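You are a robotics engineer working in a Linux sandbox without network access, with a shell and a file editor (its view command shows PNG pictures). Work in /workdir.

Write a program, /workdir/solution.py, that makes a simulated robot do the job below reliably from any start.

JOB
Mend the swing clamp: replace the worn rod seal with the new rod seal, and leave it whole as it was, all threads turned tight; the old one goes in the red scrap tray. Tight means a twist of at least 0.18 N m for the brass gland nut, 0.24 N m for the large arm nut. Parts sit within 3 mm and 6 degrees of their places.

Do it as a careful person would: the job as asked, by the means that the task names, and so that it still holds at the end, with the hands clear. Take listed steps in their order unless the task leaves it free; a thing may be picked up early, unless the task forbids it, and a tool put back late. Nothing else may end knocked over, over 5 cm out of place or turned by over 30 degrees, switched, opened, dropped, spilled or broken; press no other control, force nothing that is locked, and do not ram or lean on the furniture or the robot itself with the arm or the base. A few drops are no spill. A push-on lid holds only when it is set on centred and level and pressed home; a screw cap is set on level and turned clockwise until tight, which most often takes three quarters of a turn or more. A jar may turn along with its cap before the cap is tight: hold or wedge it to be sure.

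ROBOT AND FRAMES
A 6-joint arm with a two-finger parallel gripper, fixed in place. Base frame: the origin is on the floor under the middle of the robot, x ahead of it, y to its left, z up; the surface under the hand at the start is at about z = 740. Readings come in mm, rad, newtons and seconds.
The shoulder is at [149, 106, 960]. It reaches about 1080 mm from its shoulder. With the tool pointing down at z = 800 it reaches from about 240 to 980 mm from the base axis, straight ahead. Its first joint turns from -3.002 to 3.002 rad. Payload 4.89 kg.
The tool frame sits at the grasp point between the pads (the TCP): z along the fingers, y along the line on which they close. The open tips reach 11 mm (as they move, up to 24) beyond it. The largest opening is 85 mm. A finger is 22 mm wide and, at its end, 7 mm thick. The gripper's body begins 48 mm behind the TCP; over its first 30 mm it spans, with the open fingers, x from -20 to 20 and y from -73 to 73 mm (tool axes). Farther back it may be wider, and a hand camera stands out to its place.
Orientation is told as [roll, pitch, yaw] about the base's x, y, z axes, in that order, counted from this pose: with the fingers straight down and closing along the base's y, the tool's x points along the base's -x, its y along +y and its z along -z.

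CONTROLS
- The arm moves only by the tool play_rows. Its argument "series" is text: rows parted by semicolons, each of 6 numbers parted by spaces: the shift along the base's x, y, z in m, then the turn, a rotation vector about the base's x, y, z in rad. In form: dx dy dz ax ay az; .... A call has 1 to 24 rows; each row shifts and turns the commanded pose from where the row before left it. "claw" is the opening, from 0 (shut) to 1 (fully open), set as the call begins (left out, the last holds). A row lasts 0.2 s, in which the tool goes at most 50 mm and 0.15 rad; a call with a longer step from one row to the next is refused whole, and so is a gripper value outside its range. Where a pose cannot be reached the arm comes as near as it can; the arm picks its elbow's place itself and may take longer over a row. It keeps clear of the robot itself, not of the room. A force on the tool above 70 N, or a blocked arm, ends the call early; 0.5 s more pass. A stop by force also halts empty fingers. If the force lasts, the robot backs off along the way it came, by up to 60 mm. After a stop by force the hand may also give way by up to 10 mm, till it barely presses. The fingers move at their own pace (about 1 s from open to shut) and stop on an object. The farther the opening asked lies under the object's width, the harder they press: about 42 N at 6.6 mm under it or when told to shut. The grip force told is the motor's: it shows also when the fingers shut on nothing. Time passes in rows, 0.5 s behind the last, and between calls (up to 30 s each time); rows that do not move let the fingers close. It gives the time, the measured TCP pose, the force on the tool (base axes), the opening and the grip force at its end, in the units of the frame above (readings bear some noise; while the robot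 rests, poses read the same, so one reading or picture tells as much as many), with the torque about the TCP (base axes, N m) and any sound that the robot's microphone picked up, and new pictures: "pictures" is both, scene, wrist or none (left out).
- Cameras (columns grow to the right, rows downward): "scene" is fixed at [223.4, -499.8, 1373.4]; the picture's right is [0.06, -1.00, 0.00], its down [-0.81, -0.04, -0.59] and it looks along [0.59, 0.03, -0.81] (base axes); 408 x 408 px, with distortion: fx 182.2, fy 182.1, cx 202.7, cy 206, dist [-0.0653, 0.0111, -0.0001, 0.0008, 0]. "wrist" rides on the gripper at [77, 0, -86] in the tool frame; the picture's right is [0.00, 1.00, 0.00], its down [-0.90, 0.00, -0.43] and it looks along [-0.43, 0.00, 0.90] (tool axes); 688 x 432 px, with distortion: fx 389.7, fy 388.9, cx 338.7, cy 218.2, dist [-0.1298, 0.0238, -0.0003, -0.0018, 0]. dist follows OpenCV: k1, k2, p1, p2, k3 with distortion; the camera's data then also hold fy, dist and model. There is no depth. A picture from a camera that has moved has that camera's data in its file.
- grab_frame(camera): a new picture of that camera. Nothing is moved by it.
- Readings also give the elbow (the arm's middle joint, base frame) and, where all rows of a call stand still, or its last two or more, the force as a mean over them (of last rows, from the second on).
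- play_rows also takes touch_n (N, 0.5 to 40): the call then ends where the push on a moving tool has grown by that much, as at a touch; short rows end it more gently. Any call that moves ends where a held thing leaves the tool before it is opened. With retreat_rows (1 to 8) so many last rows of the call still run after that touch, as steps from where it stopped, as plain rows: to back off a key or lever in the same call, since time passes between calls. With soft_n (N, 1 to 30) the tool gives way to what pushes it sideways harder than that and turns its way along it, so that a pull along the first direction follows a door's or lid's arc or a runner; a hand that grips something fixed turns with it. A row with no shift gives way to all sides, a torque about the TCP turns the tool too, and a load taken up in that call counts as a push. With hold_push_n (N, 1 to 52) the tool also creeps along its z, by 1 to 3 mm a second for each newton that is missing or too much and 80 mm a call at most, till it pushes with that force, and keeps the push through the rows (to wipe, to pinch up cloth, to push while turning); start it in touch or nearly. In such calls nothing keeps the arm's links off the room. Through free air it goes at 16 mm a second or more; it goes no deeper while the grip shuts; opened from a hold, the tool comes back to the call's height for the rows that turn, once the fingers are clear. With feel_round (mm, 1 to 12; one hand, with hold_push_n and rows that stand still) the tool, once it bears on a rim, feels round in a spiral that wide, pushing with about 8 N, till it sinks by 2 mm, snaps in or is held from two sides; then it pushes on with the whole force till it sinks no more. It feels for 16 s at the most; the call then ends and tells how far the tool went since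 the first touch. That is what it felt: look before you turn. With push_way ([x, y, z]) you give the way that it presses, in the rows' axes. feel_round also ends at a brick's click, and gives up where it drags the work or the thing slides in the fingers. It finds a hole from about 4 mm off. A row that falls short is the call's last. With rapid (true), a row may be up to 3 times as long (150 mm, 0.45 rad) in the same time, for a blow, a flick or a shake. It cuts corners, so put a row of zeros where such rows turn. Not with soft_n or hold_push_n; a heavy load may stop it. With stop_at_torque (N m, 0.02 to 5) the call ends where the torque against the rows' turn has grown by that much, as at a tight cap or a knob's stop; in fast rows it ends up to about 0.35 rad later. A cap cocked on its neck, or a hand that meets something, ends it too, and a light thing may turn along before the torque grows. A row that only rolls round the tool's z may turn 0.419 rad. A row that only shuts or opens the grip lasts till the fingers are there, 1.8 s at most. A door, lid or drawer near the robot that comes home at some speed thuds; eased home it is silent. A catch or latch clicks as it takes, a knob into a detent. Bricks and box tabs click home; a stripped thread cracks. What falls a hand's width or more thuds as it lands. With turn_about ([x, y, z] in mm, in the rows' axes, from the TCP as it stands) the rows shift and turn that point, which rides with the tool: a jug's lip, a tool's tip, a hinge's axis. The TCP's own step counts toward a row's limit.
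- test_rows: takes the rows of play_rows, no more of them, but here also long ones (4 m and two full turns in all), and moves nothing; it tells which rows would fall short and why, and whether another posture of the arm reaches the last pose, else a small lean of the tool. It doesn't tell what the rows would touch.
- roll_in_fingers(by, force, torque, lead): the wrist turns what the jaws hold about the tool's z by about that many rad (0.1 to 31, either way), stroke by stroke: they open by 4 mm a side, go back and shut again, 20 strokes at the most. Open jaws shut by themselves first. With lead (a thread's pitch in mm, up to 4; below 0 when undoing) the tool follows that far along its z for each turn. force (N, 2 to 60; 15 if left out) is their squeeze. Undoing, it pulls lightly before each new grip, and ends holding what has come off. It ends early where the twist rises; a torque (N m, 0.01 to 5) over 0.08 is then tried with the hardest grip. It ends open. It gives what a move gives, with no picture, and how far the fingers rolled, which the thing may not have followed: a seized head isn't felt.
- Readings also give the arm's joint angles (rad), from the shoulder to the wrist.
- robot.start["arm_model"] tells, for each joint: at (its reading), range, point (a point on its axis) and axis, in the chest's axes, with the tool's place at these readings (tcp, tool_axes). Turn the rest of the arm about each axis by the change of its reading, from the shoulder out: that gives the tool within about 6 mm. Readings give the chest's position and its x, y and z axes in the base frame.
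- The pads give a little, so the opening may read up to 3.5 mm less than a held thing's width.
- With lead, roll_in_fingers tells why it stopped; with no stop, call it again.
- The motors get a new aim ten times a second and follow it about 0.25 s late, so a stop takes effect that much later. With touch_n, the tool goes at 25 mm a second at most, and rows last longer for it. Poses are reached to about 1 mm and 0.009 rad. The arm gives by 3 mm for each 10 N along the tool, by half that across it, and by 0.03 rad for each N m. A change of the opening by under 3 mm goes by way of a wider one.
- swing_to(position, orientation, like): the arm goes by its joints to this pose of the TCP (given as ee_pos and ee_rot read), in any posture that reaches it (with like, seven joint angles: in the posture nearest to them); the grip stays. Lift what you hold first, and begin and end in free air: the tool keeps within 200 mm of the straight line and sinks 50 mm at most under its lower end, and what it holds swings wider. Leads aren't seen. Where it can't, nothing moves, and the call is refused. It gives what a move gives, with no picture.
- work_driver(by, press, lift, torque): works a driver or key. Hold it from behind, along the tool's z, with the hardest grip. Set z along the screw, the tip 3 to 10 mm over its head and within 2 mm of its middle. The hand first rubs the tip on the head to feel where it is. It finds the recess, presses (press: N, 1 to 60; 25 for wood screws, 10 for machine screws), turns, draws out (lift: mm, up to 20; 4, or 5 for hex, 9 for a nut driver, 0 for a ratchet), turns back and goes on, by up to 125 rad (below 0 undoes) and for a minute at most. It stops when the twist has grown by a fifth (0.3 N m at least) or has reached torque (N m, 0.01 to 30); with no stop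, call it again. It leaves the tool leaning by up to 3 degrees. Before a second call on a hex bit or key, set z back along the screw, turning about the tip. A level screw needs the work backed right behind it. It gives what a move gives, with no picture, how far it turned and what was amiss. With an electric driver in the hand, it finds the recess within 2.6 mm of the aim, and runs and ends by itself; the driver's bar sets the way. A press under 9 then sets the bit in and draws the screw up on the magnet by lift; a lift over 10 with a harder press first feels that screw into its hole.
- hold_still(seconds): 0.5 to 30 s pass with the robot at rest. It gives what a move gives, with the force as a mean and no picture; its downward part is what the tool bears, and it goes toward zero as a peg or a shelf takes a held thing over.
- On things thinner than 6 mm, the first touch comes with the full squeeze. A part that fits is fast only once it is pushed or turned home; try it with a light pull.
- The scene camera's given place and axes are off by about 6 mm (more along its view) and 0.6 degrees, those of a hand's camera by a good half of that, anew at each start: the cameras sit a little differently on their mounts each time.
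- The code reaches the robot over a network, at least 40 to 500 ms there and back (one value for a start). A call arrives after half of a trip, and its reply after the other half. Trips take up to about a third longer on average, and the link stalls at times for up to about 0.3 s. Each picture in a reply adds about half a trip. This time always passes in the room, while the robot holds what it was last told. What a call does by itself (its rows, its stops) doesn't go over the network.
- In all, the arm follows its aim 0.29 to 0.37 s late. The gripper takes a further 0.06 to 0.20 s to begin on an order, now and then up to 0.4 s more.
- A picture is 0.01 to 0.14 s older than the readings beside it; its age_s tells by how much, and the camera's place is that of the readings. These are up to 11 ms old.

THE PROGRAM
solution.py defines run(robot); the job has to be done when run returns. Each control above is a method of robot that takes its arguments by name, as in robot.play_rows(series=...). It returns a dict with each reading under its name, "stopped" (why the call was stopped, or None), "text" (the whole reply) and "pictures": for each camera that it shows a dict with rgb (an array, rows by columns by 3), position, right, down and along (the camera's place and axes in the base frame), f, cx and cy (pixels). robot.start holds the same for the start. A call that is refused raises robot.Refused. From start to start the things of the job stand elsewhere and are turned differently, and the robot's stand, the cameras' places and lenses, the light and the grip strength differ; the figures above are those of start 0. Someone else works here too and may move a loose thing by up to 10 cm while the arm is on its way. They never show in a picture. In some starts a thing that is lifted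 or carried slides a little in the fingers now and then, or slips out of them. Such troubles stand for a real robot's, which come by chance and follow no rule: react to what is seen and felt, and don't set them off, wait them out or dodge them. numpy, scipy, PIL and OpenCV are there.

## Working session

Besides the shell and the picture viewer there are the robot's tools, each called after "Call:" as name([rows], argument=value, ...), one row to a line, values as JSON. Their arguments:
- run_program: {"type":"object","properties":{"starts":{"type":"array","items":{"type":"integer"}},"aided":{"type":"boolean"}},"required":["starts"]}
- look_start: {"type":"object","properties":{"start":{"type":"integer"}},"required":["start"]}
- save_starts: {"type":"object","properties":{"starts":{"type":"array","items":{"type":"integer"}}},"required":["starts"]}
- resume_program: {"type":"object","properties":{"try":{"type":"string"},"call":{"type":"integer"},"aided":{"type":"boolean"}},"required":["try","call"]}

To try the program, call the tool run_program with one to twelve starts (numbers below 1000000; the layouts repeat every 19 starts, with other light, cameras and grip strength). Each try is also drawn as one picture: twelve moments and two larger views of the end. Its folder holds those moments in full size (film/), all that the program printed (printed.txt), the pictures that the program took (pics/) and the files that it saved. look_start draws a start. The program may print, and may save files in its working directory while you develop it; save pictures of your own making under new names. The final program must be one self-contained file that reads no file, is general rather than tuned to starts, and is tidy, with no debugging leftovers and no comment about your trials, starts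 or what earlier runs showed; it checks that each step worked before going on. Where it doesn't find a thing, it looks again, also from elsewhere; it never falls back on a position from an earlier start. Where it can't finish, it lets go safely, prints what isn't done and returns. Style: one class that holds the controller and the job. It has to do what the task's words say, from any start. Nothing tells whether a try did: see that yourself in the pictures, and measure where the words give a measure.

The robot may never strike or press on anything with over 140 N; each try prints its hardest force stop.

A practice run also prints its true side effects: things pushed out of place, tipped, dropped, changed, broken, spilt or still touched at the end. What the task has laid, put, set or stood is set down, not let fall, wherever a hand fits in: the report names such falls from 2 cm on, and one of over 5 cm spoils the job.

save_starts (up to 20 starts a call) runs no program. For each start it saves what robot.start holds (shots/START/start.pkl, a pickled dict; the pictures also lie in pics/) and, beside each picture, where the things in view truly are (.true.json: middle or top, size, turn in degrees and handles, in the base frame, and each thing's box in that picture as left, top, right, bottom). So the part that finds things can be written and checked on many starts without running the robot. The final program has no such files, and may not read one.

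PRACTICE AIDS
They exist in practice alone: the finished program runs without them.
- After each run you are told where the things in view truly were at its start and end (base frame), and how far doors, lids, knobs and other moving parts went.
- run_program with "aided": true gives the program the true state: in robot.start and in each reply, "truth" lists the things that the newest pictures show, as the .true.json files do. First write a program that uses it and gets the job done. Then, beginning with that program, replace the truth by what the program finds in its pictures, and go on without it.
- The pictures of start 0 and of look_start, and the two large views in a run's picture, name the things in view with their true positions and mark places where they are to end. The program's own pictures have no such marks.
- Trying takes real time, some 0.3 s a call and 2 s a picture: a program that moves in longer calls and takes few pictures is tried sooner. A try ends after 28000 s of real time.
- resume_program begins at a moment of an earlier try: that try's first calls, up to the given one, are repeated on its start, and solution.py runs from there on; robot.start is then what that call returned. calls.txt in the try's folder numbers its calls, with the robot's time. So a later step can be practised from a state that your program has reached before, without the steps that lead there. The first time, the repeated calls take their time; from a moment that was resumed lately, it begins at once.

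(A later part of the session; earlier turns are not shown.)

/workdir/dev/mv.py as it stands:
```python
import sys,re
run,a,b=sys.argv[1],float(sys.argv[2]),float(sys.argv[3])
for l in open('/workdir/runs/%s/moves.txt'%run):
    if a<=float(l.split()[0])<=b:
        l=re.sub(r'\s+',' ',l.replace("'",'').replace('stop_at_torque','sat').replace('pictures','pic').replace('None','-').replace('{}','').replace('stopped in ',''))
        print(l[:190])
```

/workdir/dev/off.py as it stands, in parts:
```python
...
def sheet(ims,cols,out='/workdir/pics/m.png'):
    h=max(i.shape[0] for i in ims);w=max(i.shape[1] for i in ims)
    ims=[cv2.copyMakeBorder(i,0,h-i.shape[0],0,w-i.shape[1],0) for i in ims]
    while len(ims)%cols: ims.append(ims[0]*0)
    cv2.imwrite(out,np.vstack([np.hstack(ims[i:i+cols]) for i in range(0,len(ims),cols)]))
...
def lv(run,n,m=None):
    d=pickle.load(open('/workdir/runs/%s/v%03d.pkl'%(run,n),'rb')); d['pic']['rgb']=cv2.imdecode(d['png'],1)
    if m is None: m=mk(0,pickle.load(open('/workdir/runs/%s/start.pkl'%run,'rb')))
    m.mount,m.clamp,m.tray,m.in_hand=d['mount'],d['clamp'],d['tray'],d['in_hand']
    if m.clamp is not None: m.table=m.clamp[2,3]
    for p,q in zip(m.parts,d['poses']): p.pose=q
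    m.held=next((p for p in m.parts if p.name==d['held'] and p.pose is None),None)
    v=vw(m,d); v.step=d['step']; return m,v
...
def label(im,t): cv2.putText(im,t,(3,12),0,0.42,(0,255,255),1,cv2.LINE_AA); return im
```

View /workdir/runs/046_start149/film.png

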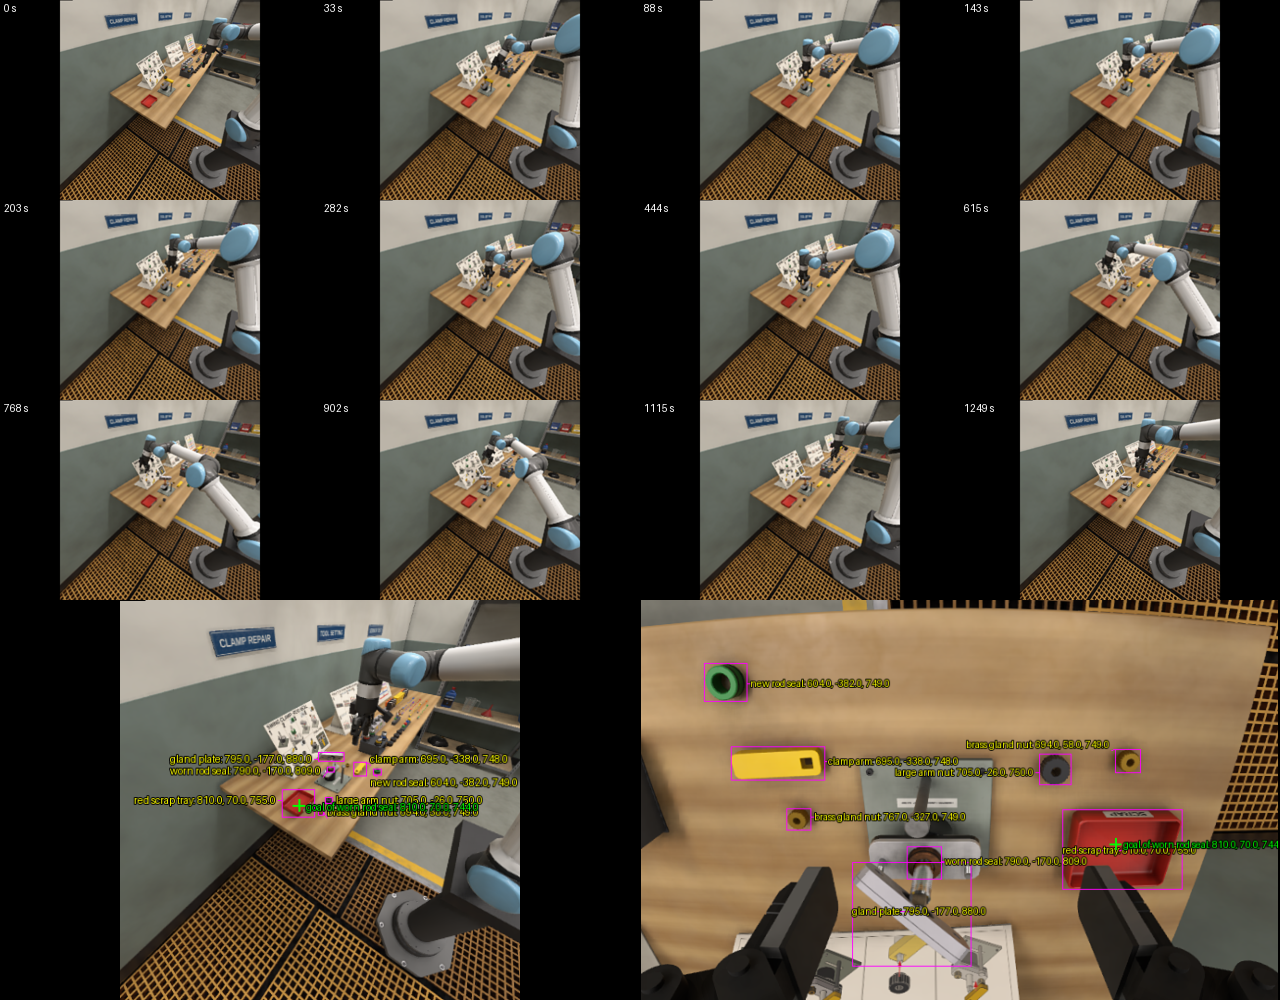

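```bash
cd /workdir && python3 dev/mv.py 046_start149 560 582 | cut -c1-220; grep -v share runs/046_start149/log.txt | awk '$1>560 && $1<581' | cut -c1-200
cd runs/046_start154; grep -v share log.txt | awk '$1>1226 && (!/fit v/ || !seen[$3]++ && 0)' | cut -c1-150 | head -20; grep -v share log.txt | awk '$1>1226 && /GLAND_NUT/ {q=substr($6,2); if (q>b[$3]) {b[$3]=q; l[$3]=$0}} END {for (k in l) print l[k]}' | sort -n | cut -c1-180 | head -14
cd /workdir/dev && python3 - <<'EOF'
from off import *
ims=[]
for run,ns in (('046_start149',(20,21,36)),('046_start154',(54,55,46))):
    for n in ns:
        m,v=lv(run,n); ims.append(label((255*(v.rgb[:,:,::-1]/255.)**.8).astype(np.uint8).copy(),'%s v%d'%(run,n)))
        if run.endswith('149'): print([(t['name'],t.get('centre'),t.get('yaw'),t.get('tilt')) for t in v.truth or [] if 'plate' in t['name']])
sheet(ims,2)
EOF
```

```text
 560 1 0 aim [ 789.89 -134.96 830.38] [ 0. 0. -1.57] err [ 0.71 -0.74 1.02 -0.01 5. 0.06] F [-4.53, 0.52, 2.17] M [0.11, -0.05, -0.01] w 50.3 g 39.3 
 561 3 - aim [ 787.97 -134.71 830.38] [ 0. -0. -1.57] err [ 2.33 -0.59 1.02 -0.01 5. 0.06] F [0.69, -1.53, 2.45] M [0.11, 0.08, -0.03] w 50.3 g 39.9 
 566 21 - {touch_n: 15} aim [ 787.97 -134.71 931.67] [ 0. 0. -1.57] err [ 1.83 0.11 -1.17 1.99 3. 0.06] F [0.1, -0.4, -2.7] M [0.12, -0.02, 0.01] w 50.3 g 38.9 
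 568 9 - aim [ 738.4 -119.1 935.2] [ 0. -0. -1.57] err [0. 0. 0. 0. 0. 0.] F [-0.4, 0.4, -0.2] M [0.01, 0.0, -0.01] w 9.9 g 1.1 row 4: the held thing left the tool; the commande 
 572 14 85 aim [ 737.9 -151.53 942.5 ] [ 0. -0. 0.] err [ 1.1 -0.47 -0.6 4. 1. -0. ] F [0.04, -0.01, 0.15] M [-0.01, -0.01, 0.03] w 85.1 g 0.1 
 573 1 - {pic: wrist} aim [ 737.9 -151.53 942.5 ] [ 0. -0. 0.] err [ 1.1 -0.47 -0.5 4. 1. -2. ] F [0.32, 0.17, 0.14] M [-0.02, -0.03, 0.01] w 85.1 g 0.0 
 579 8 85 aim [ 650.14 -160.37 1048.52] [ 0. -0. -0.06] err [ 2.06 0.17 -0.42 3.99 -0.23 -2.81] F [-0.6, 0.28, 0.01] M [0.04, 0.01, -0.01] w 85.1 g 0.0 
 580 3 - aim [ 650.14 -160.37 1048.52] [ 0. -0. -0.06] err [ 0.46 -1.13 -0.42 3.99 -0.23 -0.81] F [-0.18, 0.09, -0.25] M [0.01, 0.03, 0.0] w 85.1 g 0.0 
 581 1 - {pic: wrist} aim [ 650.14 -160.37 1048.52] [ 0. -0. -0.06] err [ 0.46 -1.03 -0.42 3.99 -0.23 -0.81] F [-0.1, 0.28, 0.15] M [-0.04, 0.0, 0.01] w 85.1 g 0.1 
   568 PRINT Setback: the gland plate slipped out of the fingers.
   568 RECOVER
   573   fit v20 match_lying PLATE q0.32 [ 939.27 -106.39  739.94] [  0.    -0.   146.44] worn rod  err [149.27  63.61 -60.06] yaw -90.0 tilt 0
   573   fit v20 match_lying PLATE q0.36 [ 939.32 -105.89  738.99] [  2.    -0.86 145.66] worn rod  err [149.61  64.29 -61.02] yaw -90.0 tilt 0
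   573   fit v20 match_lying PLATE q0.40 [ 940.75 -105.44  758.34] [180.     0.   -34.53] worn rod  err [150.75  64.56 -59.66] yaw -90.0 tilt 0
   573   fit v20 match_lying PLATE q0.41 [ 940.47 -105.04  757.71] [179.24   3.04 -34.34] worn rod  err [150.01  65.13 -60.28] yaw -90.0 tilt 0
   573   fit v20 match_lying PLATE q0.29 [ 934.98 -106.62  746.2 ] [  0.    -0.   144.51] worn rod  err [144.98  63.38 -53.8 ] yaw -90.0 tilt 0
   573   fit v20 match_lying PLATE q0.42 [ 934.22 -108.33  746.65] [ -2.8    4.21 145.75] worn rod  err [143.43  61.68 -53.38] yaw -90.0 tilt 0
   573   fit v20 match_lying PLATE q0.41 [ 935.66 -106.2   763.99] [180.     0.   -35.19] worn rod  err [145.66  63.8  -54.01] yaw -90.0 tilt 0
   573   fit v20 match_lying PLATE q0.42 [ 935.7  -106.33  763.64] [178.4   -0.4  -35.73] worn rod  err [145.6   63.43 -54.36] yaw -90.0 tilt 0
   573   fit v20 match_lying PLATE q0.38 [ 924.36 -109.44  754.85] [  0.    -0.   144.38] worn rod  err [134.36  60.56 -45.15] yaw -90.0 tilt 0
   573   fit v20 match_lying PLATE q0.37 [ 924.75 -109.84  755.37] [ -0.39   3.21 144.05] worn rod  err [134.3   60.4  -44.65] yaw -90.0 tilt 0
   573   fit v20 match_lying PLATE q0.33 [ 927.41 -102.49  773.31] [180.     0.   -32.07] worn rod  err [137.41  67.51 -44.69] yaw -90.0 tilt 0
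   573   fit v20 match_lying PLATE q0.40 [ 926.23 -103.01  774.98] [-175.49    2.95  -30.04] worn rod  err [136.18  67.84 -42.98] yaw -90.0 tilt 0
   573   fit v20 match_lying PLATE q0.34 [ 941.38 -113.83  765.03] [  45.     90.   -159.81] worn rod  err [143.21  59.94 -43.97] yaw -90.0 tilt 0
   573   fit v20 match_lying PLATE q0.38 [ 941.31 -113.99  764.65] [ -7.4   86.87 147.6 ] worn rod  err [143.17  59.8  -43.86] yaw -90.0 tilt 0
   573   fit v20 match_lying PLATE q0.29 [ 931.82 -115.6   774.9 ] [  45.     90.   -159.91] worn rod  err [133.66  58.19 -34.1 ] yaw -90.0 tilt 0
   573   fit v20 match_lying PLATE q0.32 [ 931.94 -116.48  775.01] [123.63  87.46 -82.05] worn rod  err [133.83  57.42 -34.22] yaw -90.0 tilt 0
   573   fit v20 match_lying PLATE q0.26 [ 921.57 -116.41  765.14] [  45.     90.   -157.67] worn rod  err [123.26  57.05 -43.86] yaw -90.0 tilt 0
   573   fit v20 match_lying PLATE q0.26 [ 922.3  -119.06  765.03] [167.8   86.49 -34.8 ] worn rod  err [124.    54.39 -44.5 ] yaw -90.0 tilt 0
   573   fit v20 match_lying PLATE q0.24 [ 912.8  -116.08  774.87] [  45.     90.   -157.08] worn rod  err [114.46  57.3  -34.13] yaw -90.0 tilt 0
   573   fit v20 match_lying PLATE q0.28 [910.48 -92.16 764.94] [ -45.   -90.  -157.7] worn rod  err [128.79  74.37 -44.06] yaw -90.0 tilt 0
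   573   fit v20 match_lying PLATE q0.33 [910.2  -92.37 763.9 ] [ 38.13 -86.76 120.15] worn rod  err [128.55  74.31 -44.7 ] yaw -90.0 tilt 0
   573   fit v20 match_lying PLATE q0.32 [901.35 -95.18 774.74] [ -45.    -90.   -155.81] worn rod  err [119.76  71.62 -34.26] yaw -90.0 tilt 0
   573   fit v20 match_lying PLATE q0.36 [901.24 -95.34 774.39] [173.26 -85.17 -13.75] worn rod  err [119.64  71.52 -35.37] yaw -90.0 tilt 0
   573   fit v20 match_lying PLATE q0.29 [ 905.09 -106.74  765.19] [ -45.  -90. -171.] worn rod  err [122.37  57.97 -43.81] yaw -90.0 tilt 0
   573   fit v20 match_lying PLATE q0.40 [ 904.38 -107.1   764.75] [ -59.05  -77.81 -158.08] worn rod  err [121.46  57.43 -43.28] yaw -90.0 tilt 0
   573   fit v20 match_lying PLATE q0.31 [ 897.02 -110.01  775.59] [ -45.    -90.   -170.77] worn rod  err [114.32  54.73 -33.41] yaw -90.0 tilt 0
   573   fit v20 match_lying PLATE q0.35 [ 896.12 -110.11  776.43] [-158.73  -87.16  -55.71] worn rod  err [113.53  54.81 -32.98] yaw -90.0 tilt 0
   573   fit v20 match_lying PLATE q0.29 [ 797.88 -123.71  740.06] [ 0.   -0.   86.61] worn rod  err [  7.88  46.29 -59.94] yaw -90.0 tilt 0
   573   fit v20 match_lying PLATE q0.31 [ 797.81 -123.73  740.3 ] [ 0.47 -0.42 86.79] worn rod  err [  7.88  46.19 -59.7 ] yaw -90.0 tilt 0
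   573   fit v20 match_lying PLATE q0.30 [ 804.71 -119.11  758.53] [180.     0.   -85.78] worn rod  err [ 14.71  50.89 -59.47] yaw -90.0 tilt 0
   573   fit v20 match_lying PLATE q0.33 [ 805.08 -118.98  758.71] [-177.89   -0.12  -85.57] worn rod  err [ 15.41  51.03 -59.29] yaw -90.0 tilt 0
   573   fit v20 match_lying PLATE q0.30 [ 793.73 -124.85  746.03] [ 0.   -0.   86.72] worn rod  err [  3.73  45.15 -53.97] yaw -90.0 tilt 0
   573   fit v20 match_lying PLATE q0.30 [ 793.79 -124.88  745.74] [-0.17  0.47 86.68] worn rod  err [  3.77  45.2  -54.26] yaw -90.0 tilt 0
   573   fit v20 match_lying PLATE q0.34 [ 801.71 -120.21  764.4 ] [180.     0.   -85.44] worn rod  err [ 11.71  49.79 -53.6 ] yaw -90.0 tilt 0
   573   fit v20 match_lying PLATE q0.33 [ 801.74 -120.14  764.11] [-178.66    0.15  -85.66] worn rod  err [ 11.94  49.9  -53.89] yaw -90.0 tilt 0
   573   fit v20 match_lying PLATE q0.28 [ 787.41 -126.51  754.99] [ 0.   -0.   86.56] worn rod  err [ -2.59  43.49 -45.01] yaw -90.0 tilt 0
   573   fit v20 match_lying PLATE q0.27 [ 786.81 -126.56  754.47] [-3.09  0.38 85.98] worn rod  err [ -3.67  43.53 -45.54] yaw -90.0 tilt 0
   573   fit v20 match_lying PLATE q0.25 [ 796.57 -122.04  773.  ] [180.     0.   -85.39] worn rod  err [  6.57  47.96 -45.  ] yaw -90.0 tilt 0
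   573   fit v20 match_lying PLATE q0.39 [ 789.35 -133.06  765.18] [ 45.    90.   138.38] worn rod  err [ -1.18  45.92 -43.82] yaw -90.0 tilt 0
   573   fit v20 match_lying PLATE q0.00 [ 789.35 -133.06  765.18] [ 45.    90.   138.38] worn rod  err [ -1.18  45.92 -43.82] yaw -90.0 tilt 0
   573   fit v20 match_lying PLATE q0.45 [ 784.15 -132.24  775.22] [ 45.    90.   140.16] worn rod  err [ -6.66  46.72 -33.78] yaw -90.0 tilt 0
   573   fit v20 match_lying PLATE q0.00 [ 784.15 -132.24  775.22] [ 45.    90.   140.16] worn rod  err [ -6.66  46.72 -33.78] yaw -90.0 tilt 0
   573   fit v20 match_lying PLATE q0.42 [ 786.95 -131.61  765.14] [ 45.    90.   140.11] worn rod  err [ -3.85  47.35 -43.86] yaw -90.0 tilt 0
   573   fit v20 match_lying PLATE q0.00 [ 786.95 -131.61  765.14] [ 45.    90.   140.11] worn rod  err [ -3.85  47.35 -43.86] yaw -90.0 tilt 0
   573   fit v20 match_lying PLATE q0.37 [ 786.76 -131.72  775.22] [ 45.    90.   140.78] worn rod  err [ -4.15  47.24 -33.78] yaw -90.0 tilt 0
   573   fit v20 match_lying PLATE q0.40 [ 786.49 -133.03  775.05] [-1.33 87.81 92.72] worn rod  err [ -4.15  45.94 -33.61] yaw -90.0 tilt 0
   573   fit v20 match_lying PLATE q0.41 [ 789.55 -116.62  765.28] [-45.   -90.   136.31] worn rod  err [ -0.25  44.38 -43.72] yaw -90.0 tilt 0
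   573   fit v20 match_lying PLATE q0.37 [ 789.45 -116.16  765.47] [-149.97  -87.86 -118.15] worn rod  err [ -0.26  44.84 -43.82] yaw -90.0 tilt 0
   573   fit v20 match_lying PLATE q0.33 [ 782.94 -113.25  775.18] [-45.   -90.   141.33] worn rod  err [ -6.07  47.8  -33.82] yaw -90.0 tilt 0
   573   fit v20 match_lying PLATE q0.31 [ 782.9  -113.1   775.03] [ 64.24 -89.82  32.26] worn rod  err [ -6.09  47.96 -33.96] yaw -90.0 tilt 0
   573   fit v20 match_lying PLATE q0.34 [ 790.86 -116.37  765.18] [-45.   -90.   136.56] worn rod  err [  1.11  44.63 -43.82] yaw -90.0 tilt 0
   573   fit v20 match_lying PLATE q0.27 [ 791.16 -116.31  765.33] [169.63 -88.31 -77.9 ] worn rod  err [  1.43  44.7  -43.93] yaw -90.0 tilt 0
   573   fit v20 match_lying PLATE q0.35 [ 783.03 -113.08  775.15] [-45.   -90.   141.52] worn rod  err [ -5.95  47.97 -33.85] yaw -90.0 tilt 0
   573   fit v20 match_lying PLATE q0.32 [ 783.23 -113.    775.31] [ 82.49 -88.64  14.08] worn rod  err [ -5.74  48.06 -33.66] yaw -90.0 tilt 0
   573   fit v20 match_lying PLATE q0.22 [ 753.48 -225.35  740.18] [ 0.   -0.   96.96] worn rod  err [-36.52 -55.35 -59.82] yaw -90.0 tilt 0
   573   fit v20 match_lying PLATE q0.24 [ 753.22 -223.23  758.15] [180.     0.   -82.11] worn rod  err [-36.78 -53.23 -59.85] yaw -90.0 tilt 0
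   573   fit v20 match_lying PLATE q0.32 [ 753.52 -214.79  746.07] [ 0.   -0.   89.76] worn rod  err [-36.48 -44.79 -53.93] yaw -90.0 tilt 0
   573   fit v20 match_lying PLATE q0.33 [ 754.43 -214.7   745.99] [-2.2  -0.53 90.54] worn rod  err [-35.91 -44.78 -54.02] yaw -90.0 tilt 0
   573   fit v20 match_lying PLATE q0.21 [ 752.29 -221.01  764.17] [180.     0.   -81.98] worn rod  err [-37.71 -51.01 -53.83] yaw -90.0 tilt 0
   573   fit v20 match_lying PLATE q0.25 [ 751.06 -219.96  755.22] [ 0.   -0.   97.85] worn rod  err [-38.94 -49.96 -44.78] yaw -90.0 tilt 0
   573   fit v20 match_lying PLATE q0.20 [ 751.28 -218.37  773.01] [180.     0.   -81.94] worn rod  err [-38.72 -48.37 -44.99] yaw -90.0 tilt 0
   573   fit v20 match_lying PLATE q0.14 [ 750.95 -222.42  765.17] [ 45.    90.   128.38] worn rod  err [-38.02 -43.48 -43.83] yaw -90.0 tilt 0
   573   fit v20 match_lying PLATE q0.23 [ 750.92 -213.93  775.29] [ 45.    90.   132.82] worn rod  err [-38.73 -34.94 -33.71] yaw -90.0 tilt 0
   573   fit v20 match_lying PLATE q0.14 [ 746.62 -212.69  765.16] [ 45.    90.   143.11] worn rod  err [-44.65 -33.78 -43.84] yaw -90.0 tilt 0
   573   fit v20 match_lying PLATE q0.20 [ 741.69 -210.37  775.15] [ 45.    90.   128.44] worn rod  err [-47.28 -31.43 -33.85] yaw -90.0 tilt 0
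   573   fit v20 match_lying PLATE q0.21 [ 751.41 -199.58  764.89] [-45.   -90.   135.59] worn rod  err [-38.5  -38.58 -44.11] yaw -90.0 tilt 0
   573   fit v20 match_lying PLATE q0.22 [ 748.74 -196.07  775.23] [-45.   -90.   143.87] worn rod  err [-39.88 -34.96 -33.77] yaw -90.0 tilt 0
   573   fit v20 match_lying PLATE q0.20 [ 739.2  -198.59  765.45] [-45.   -90.   139.16] worn rod  err [-50.15 -37.56 -43.55] yaw -90.0 tilt 0
   573   fit v20 match_lying PLATE q0.21 [ 742.46 -196.49  775.02] [-45.   -90.   141.37] worn rod  err [-46.54 -35.44 -33.98] yaw -90.0 tilt 0
   573   fit v20 match_lying PLATE q0.33 [ 754.17 -122.15  740.32] [ 0.   -0.   89.99] worn rod  err [-35.83  47.85 -59.68] yaw -90.0 tilt 0
   573   fit v20 match_lying PLATE q0.36 [ 754.88 -122.29  741.83] [-2.22 -0.75 89.59] worn rod  err [-35.47  47.6  -58.18] yaw -90.0 tilt 0
   573   fit v20 match_lying PLATE q0.22 [ 752.96 -115.54  757.84] [180.     0.   -97.08] worn rod  err [-37.04  54.46 -60.16] yaw -90.0 tilt 0
   573   fit v20 match_lying PLATE q0.31 [ 753.42 -123.31  746.04] [ 0.   -0.   89.99] worn rod  err [-36.58  46.69 -53.96] yaw -90.0 tilt 0
   573   fit v20 match_lying PLATE q0.36 [ 754.51 -123.38  744.68] [-2.27  1.69 89.48] worn rod  err [-35.84  46.89 -55.33] yaw -90.0 tilt 0
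   573   fit v20 match_lying PLATE q0.20 [ 754.4  -116.98  764.49] [180.     0.   -97.47] worn rod  err [-35.6   53.02 -53.51] yaw -90.0 tilt 0
   573   fit v20 match_lying PLATE q0.30 [ 752.27 -125.15  754.84] [ 0.   -0.   89.97] worn rod  err [-37.73  44.85 -45.16] yaw -90.0 tilt 0
   573   fit v20 match_lying PLATE q0.35 [ 753.54 -124.55  752.43] [-2.31 -0.45 89.54] worn rod  err [-36.82  45.38 -47.58] yaw -90.0 tilt 0
   573   fit v20 match_lying PLATE q0.25 [ 751.26 -118.93  773.19] [180.     0.   -97.83] worn rod  err [-38.74  51.07 -44.81] yaw -90.0 tilt 0
   573   fit v20 match_lying PLATE q0.26 [ 757.36 -133.9   765.32] [ 45.    90.   140.21] worn rod  err [-33.46  45.06 -43.68] yaw -90.0 tilt 0
   573   fit v20 match_lying PLATE q0.00 [ 757.36 -133.9   765.32] [ 45.    90.   140.21] worn rod  err [-33.46  45.06 -43.68] yaw -90.0 tilt 0
   573   fit v20 match_lying PLATE q0.29 [ 753.52 -134.75  775.18] [ 45.    90.   140.59] worn rod  err [-37.36  44.21 -33.82] yaw -90.0 tilt 0
   573   fit v20 match_lying PLATE q0.35 [ 753.16 -134.91  775.5 ] [-24.53  87.62  70.82] worn rod  err [-37.68  44.05 -33.16] yaw -90.0 tilt 0
   573   fit v20 match_lying PLATE q0.24 [ 750.81 -138.12  765.41] [ 45.    90.   128.58] worn rod  err [-38.19  40.82 -43.59] yaw -90.0 tilt 0
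   573   fit v20 match_lying PLATE q0.17 [ 746.68 -135.81  775.22] [ 45.    90.   140.89] worn rod  err [-44.24  43.14 -33.78] yaw -90.0 tilt 0
   573   fit v20 match_lying PLATE q0.22 [ 752.67 -116.61  765.17] [-45.   -90.   141.79] worn rod  err [-36.26  44.45 -43.83] yaw -90.0 tilt 0
   573   fit v20 match_lying PLATE q0.19 [ 749.76 -117.21  775.17] [-45.   -90.   142.24] worn rod  err [-39.11  43.86 -33.83] yaw -90.0 tilt 0
   573   fit v20 match_lying PLATE q0.20 [ 746.28 -116.99  765.16] [-45.   -90.   141.42] worn rod  err [-42.72  44.06 -43.84] yaw -90.0 tilt 0
   573   fit v20 match_lying PLATE q0.18 [ 746.03 -117.24  775.21] [-45.  -90.  142.7] worn rod  err [-42.76  43.84 -33.79] yaw -90.0 tilt 0
   573   fit v20 match_lying PLATE q0.27 [ 742.78 -149.23  910.32] [-0.23 -0.57  7.58] gland pla err [-53.31  27.79  39.32] yaw 64.0 tilt 61
   573   fit v20 match_lying PLATE q0.35 [ 741.95 -149.74  910.32] [1.22 1.26 8.65] gland pla err [-53.83  27.1   39.32] yaw 64.0 tilt 61
   573   fit v20 match_lying PLATE q0.31 [ 734.47 -153.87  928.86] [-179.77    0.57 -172.79] gland pla err [-61.43  23.1   39.86] yaw 64.0 tilt 61
   573   fit v20 match_lying PLATE q0.35 [ 733.82 -153.47  929.32] [-178.54    1.18 -172.01] gland pla err [-61.97  23.33  40.33] yaw 64.0 tilt 61
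  1242 PRINT Setback: the brass gland nut is no longer where it was seen.
  1242 RECOVER
  1288 PRINT Setback: the brass gland nut is no longer where it was seen.
  1288 RECOVER
  1332 PRINT Setback: the brass gland nut is no longer where it was seen.
  1332 RECOVER
  1376 PRINT Setback: the brass gland nut is no longer where it was seen.
  1376 RECOVER
  1417 PRINT Setback: the brass gland nut is no longer where it was seen.
  1417 PRINT Stopped, as 8 attempts failed. Not done: fit the brass gland nut; fit the clamp arm; fit the large arm nut; see that the worn rod seal is
  1417 RECOVER
  1227   fit v54 match_lying GLAND_NUT q0.76 [ 777.25 -137.37  751.08] [  0.    90.   -45.77] brass gla err [-0.47  0.18  0.08] yaw 45.0 tilt 90
  1255   fit v55 match_lying GLAND_NUT q0.84 [ 776.97 -137.66  751.47] [  0.   90.  -44.8] brass gla err [-0.64 -0.01  0.47] yaw 45.0 tilt 90
  1272   fit v58 match_lying GLAND_NUT q0.75 [ 777.11 -137.54  750.91] [  0.    90.   -44.58] brass gla err [-0.48  0.14 -0.09] yaw 45.0 tilt 90
  1300   fit v59 match_lying GLAND_NUT q0.88 [ 776.5  -137.84  751.56] [  0.    90.   -42.86] brass gla err [-0.9   0.04  0.56] yaw 45.0 tilt 90
  1317   fit v62 match_lying GLAND_NUT q0.73 [ 777.29 -137.35  750.95] [  0.    90.   -45.13] brass gla err [-0.36  0.28 -0.05] yaw 45.0 tilt 90
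  1344   fit v63 match_lying GLAND_NUT q0.86 [ 776.68 -137.62  751.48] [  0.    90.   -43.66] brass gla err [-0.81  0.17  0.48] yaw 45.0 tilt 90
  1361   fit v66 match_lying GLAND_NUT q0.73 [ 777.07 -137.45  751.14] [  0.    90.   -44.93] brass gla err [-0.56  0.19  0.14] yaw 45.0 tilt 90
  1388   fit v67 match_lying GLAND_NUT q0.89 [ 775.92 -136.49  751.52] [  0.    90.   -43.95] brass gla err [-0.6   0.26  0.52] yaw 45.0 tilt 90
  1403   fit v70 match_lying GLAND_NUT q0.75 [ 776.4  -136.22  751.09] [  0.    90.   -45.62] brass gla err [-0.3   0.35  0.09] yaw 45.0 tilt 90
[('gland plate', [796.0, -177.0, 880.0], 64.0, 61)]
[('gland plate', [796.0, -177.0, 880.0], 64.0, 61)]
[('gland plate', [795.0, -177.0, 880.0], 51.0, 62)]
```

View /workdir/pics/m.png

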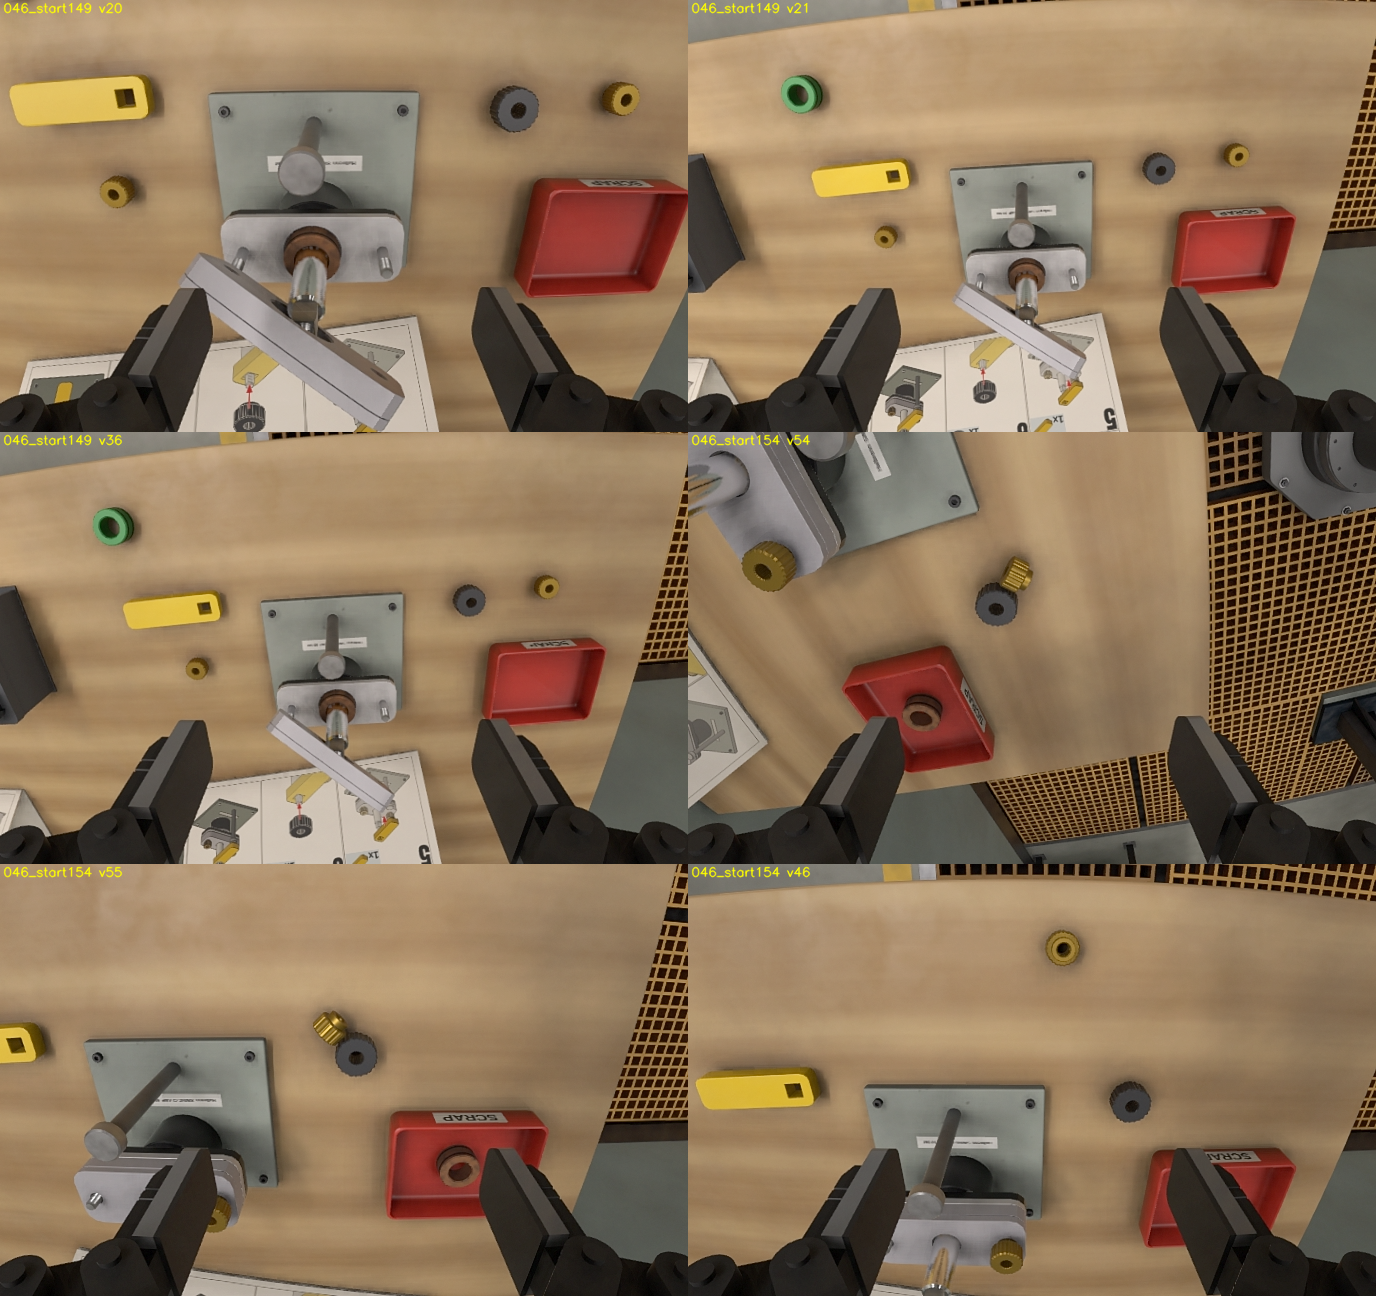

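```bash
cd /workdir && cat runs/046_start149/calls.txt | awk 'NR>228 && NR<250' | cut -c1-150; echo; grep -l "pickle.load" dev/wrap*.py; ls runs/038_start120 runs/040_start120 | head -12; python3 dev/mv.py 046_start154 1183 1197 | cut -c1-200;  python3 dev/mv.py 046_start154 1227 1243 | cut -c1-200
```

```text
229 506.8 s play_rows
230 510.9 s play_rows
231 513.2 s play_rows
232 516.9 s play_rows
233 519.2 s play_rows
234 522.7 s play_rows
235 524.2 s play_rows
236 525.1 s play_rows
237 525.7 s test_rows
238 525.8 s test_rows
239 525.8 s test_rows
240 525.9 s test_rows
241 527.0 s play_rows
242 529.9 s play_rows
243 531.2 s play_rows
244 532.1 s play_rows
245 532.9 s test_rows
246 533.0 s test_rows
247 533.0 s test_rows
248 533.9 s play_rows
249 536.2 s play_rows

runs/038_start120:
calls.txt
film
film.png
pics
printed.txt
solution.py

runs/040_start120:
calls.txt
film
film.png
 1183 1 - {pic: wrist} aim [ 688.11 -196.72 812.08] [-0. -0.55 1.83] err [ 0.59 0.62 0.42 1.28 2.98 -2.03] F [-0.17, -0.06, 0.09] M [0.02, 0.0, 0.0] w 40.0 g 0.0 
 1185 7 - {touch_n: 8} aim [ 688.69 -197.45 791.73] [-0. -0.55 1.83] err [ 0.21 1.25 1.17 1.28 2.98 -2.03] F [0.15, -0.11, -0.02] M [0.0, -0.02, 0.01] w 40.0 g 0.1 
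 1187 3 - aim [ 688.69 -197.45 791.73] [-0. -0.55 1.83] err [-0.79 0.35 -1.03 1.28 2.98 -2.03] F [-0.12, -0.29, -0.02] M [-0.02, 0.02, -0.03] w 40.0 g 0.1 
 1189 7 - {touch_n: 4.0} aim [ 688.69 -197.45 766.73] [-0. -0.55 1.83] err [-0.19 0.55 -0.93 -6.1 -4.29 -0.15] F [-0.3, -0.6, 0.6] M [-0.01, 0.0, 0.0] w 40.0 g 0.1 
 1191 1 0 aim [ 688.69 -197.45 766.73] [-0. -0.55 1.83] err [-0.29 0.45 -0.53 -6.1 -4.29 -2.15] F [-0.32, -0.35, 0.94] M [-0.05, 0.0, 0.0] w 22.2 g 42.2 
 1192 3 - {touch_n: 15} aim [ 688.69 -197.45 781.73] [-0. -0.55 1.83] err [-0.19 -0.45 -0.43 -7.81 -5.63 -1.67] F [0.0, -0.5, -0.3] M [-0.01, 0.02, -0.03] w 22.2 g 41.8 
 1195 4 - aim [ 688.69 -197.45 941.58] [-0. -0.55 1.83] err [-1.19 0.25 0.52 -1.93 -0.52 5.4 ] F [0.3, 0.4, 0.4] M [-0.05, 0.01, 0.01] w 21.7 g 0.6 
 1196 14 - aim [ 692.6 -188.2 941.9] [-0.01 -0.49 1.83] err [0. 0. 0. 0. 0. 0.] F [0.4, 1.8, 0.9] M [-0.24, 0.0, 0.02] w 0.1 g 33.1 row 3: the held thing left the tool; the commande 
 1197 1 12.1 aim [ 692.6 -188.2 941.9] [-0.01 -0.49 1.83] err [-0.6 -2.7 -0.2 4.4 2.96 -1.05] F [0.23, 0.22, 0.09] M [0.01, -0.01, 0.01] w 12.3 g 0.1 
 1227 1 - {pic: wrist} aim [ 763.88 -174.07 941.58] [-0. -0.2 1.3] err [-0.98 0.67 -0.08 -0.89 -6.88 -5.39] F [0.25, -0.05, -0.11] M [-0.01, -0.01, -0.01] w 85.0 g 0.2 
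 1232 6 14 aim [ 783.44 -143.81 941.58] [ 0. -0. 0.79] err [-0.64 0.01 0.42 -0.69 -3.54 -2.54] F [0.2, 0.2, 0.2] M [-0.02, -0.01, 0.04] w 14.0 g 0.0 
 1239 29 14 {touch_n: 8} aim [ 783.44 -143.81 811.53] [ 0. -0. 0.79] err [-0.14 0.01 1.07 0.02 -4.24 -0.54] F [0.08, 0.05, -0.03] M [0.02, -0.02, 0.01] w 14.0 g 0.1 
 1242 10 - {touch_n: 4.0} aim [ 783.44 -143.81 786.2 ] [ 0. -0. 0.79] err [-0.04 1.11 0. -0.69 -3.54 -0.54] F [0.5, 0.3, 0.4] M [0.0, -0.02, 0.0] w 14.0 g 0.0 row 9: the force on the tool ch
```

```bash
cd /workdir && cat dev/slips.py | head -30; cat dev/respot.py | head -40
```

```text
import sys,glob,pickle,numpy as np,re
for run in sys.argv[1:]:
    L=open('/workdir/runs/%s/log.txt'%run).read().split('\n')[:-1]
    M=open('/workdir/runs/%s/moves.txt'%run).read().split('\n')[:-1]
    for i,l in enumerate(L):
        if 'slipped' in l:
            t=float(l.split()[0]); mv=[m for m in M if float(m.split()[0])<=t][-2:]
            print(run,l.strip()[:70]); 
            for m in mv: print('    ',re.search(r'aim \[.*?\]',m).group(0),re.search(r' w \S+',m).group(0))
            seen=set()
            for k in L[i:]:
                g=re.search(r'fit v(\d+)',k)
                if g and g.group(1) not in seen:
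                    seen.add(g.group(1)); d=pickle.load(open('/workdir/runs/%s/v%03d.pkl'%(run,int(g.group(1))),'rb'))
                    print('      v',g.group(1),[(x['centre'],x['tilt']) for x in d['truth'] or [] if x['name'] in l and 'centre' in x],'clamp',d['clamp'][:2,3].round())
                    if len(seen)>=3: break
from off import *
import main
R=sys.argv[1]
for n,who,name,pose,q in fits(R):
    if who!='match_lying' or q==0: continue
    m,v=lv(R,n); part=m.new_seal if n==8 else m.worn_seal
    q2,p=m.match_lying(v,part,pose,3); print(n,'%.2f -> %.2f'%(q,q2),p[:3,3])
for n in (30,36,42,22):
    m,v=lv(R,n); print(n,m.colour_peaks(v,TRAY_PATCHES,m.tray[:3,3],150,3.0,np.arange(-QUARTER, QUARTER, np.pi / 24), 1)[0])
```

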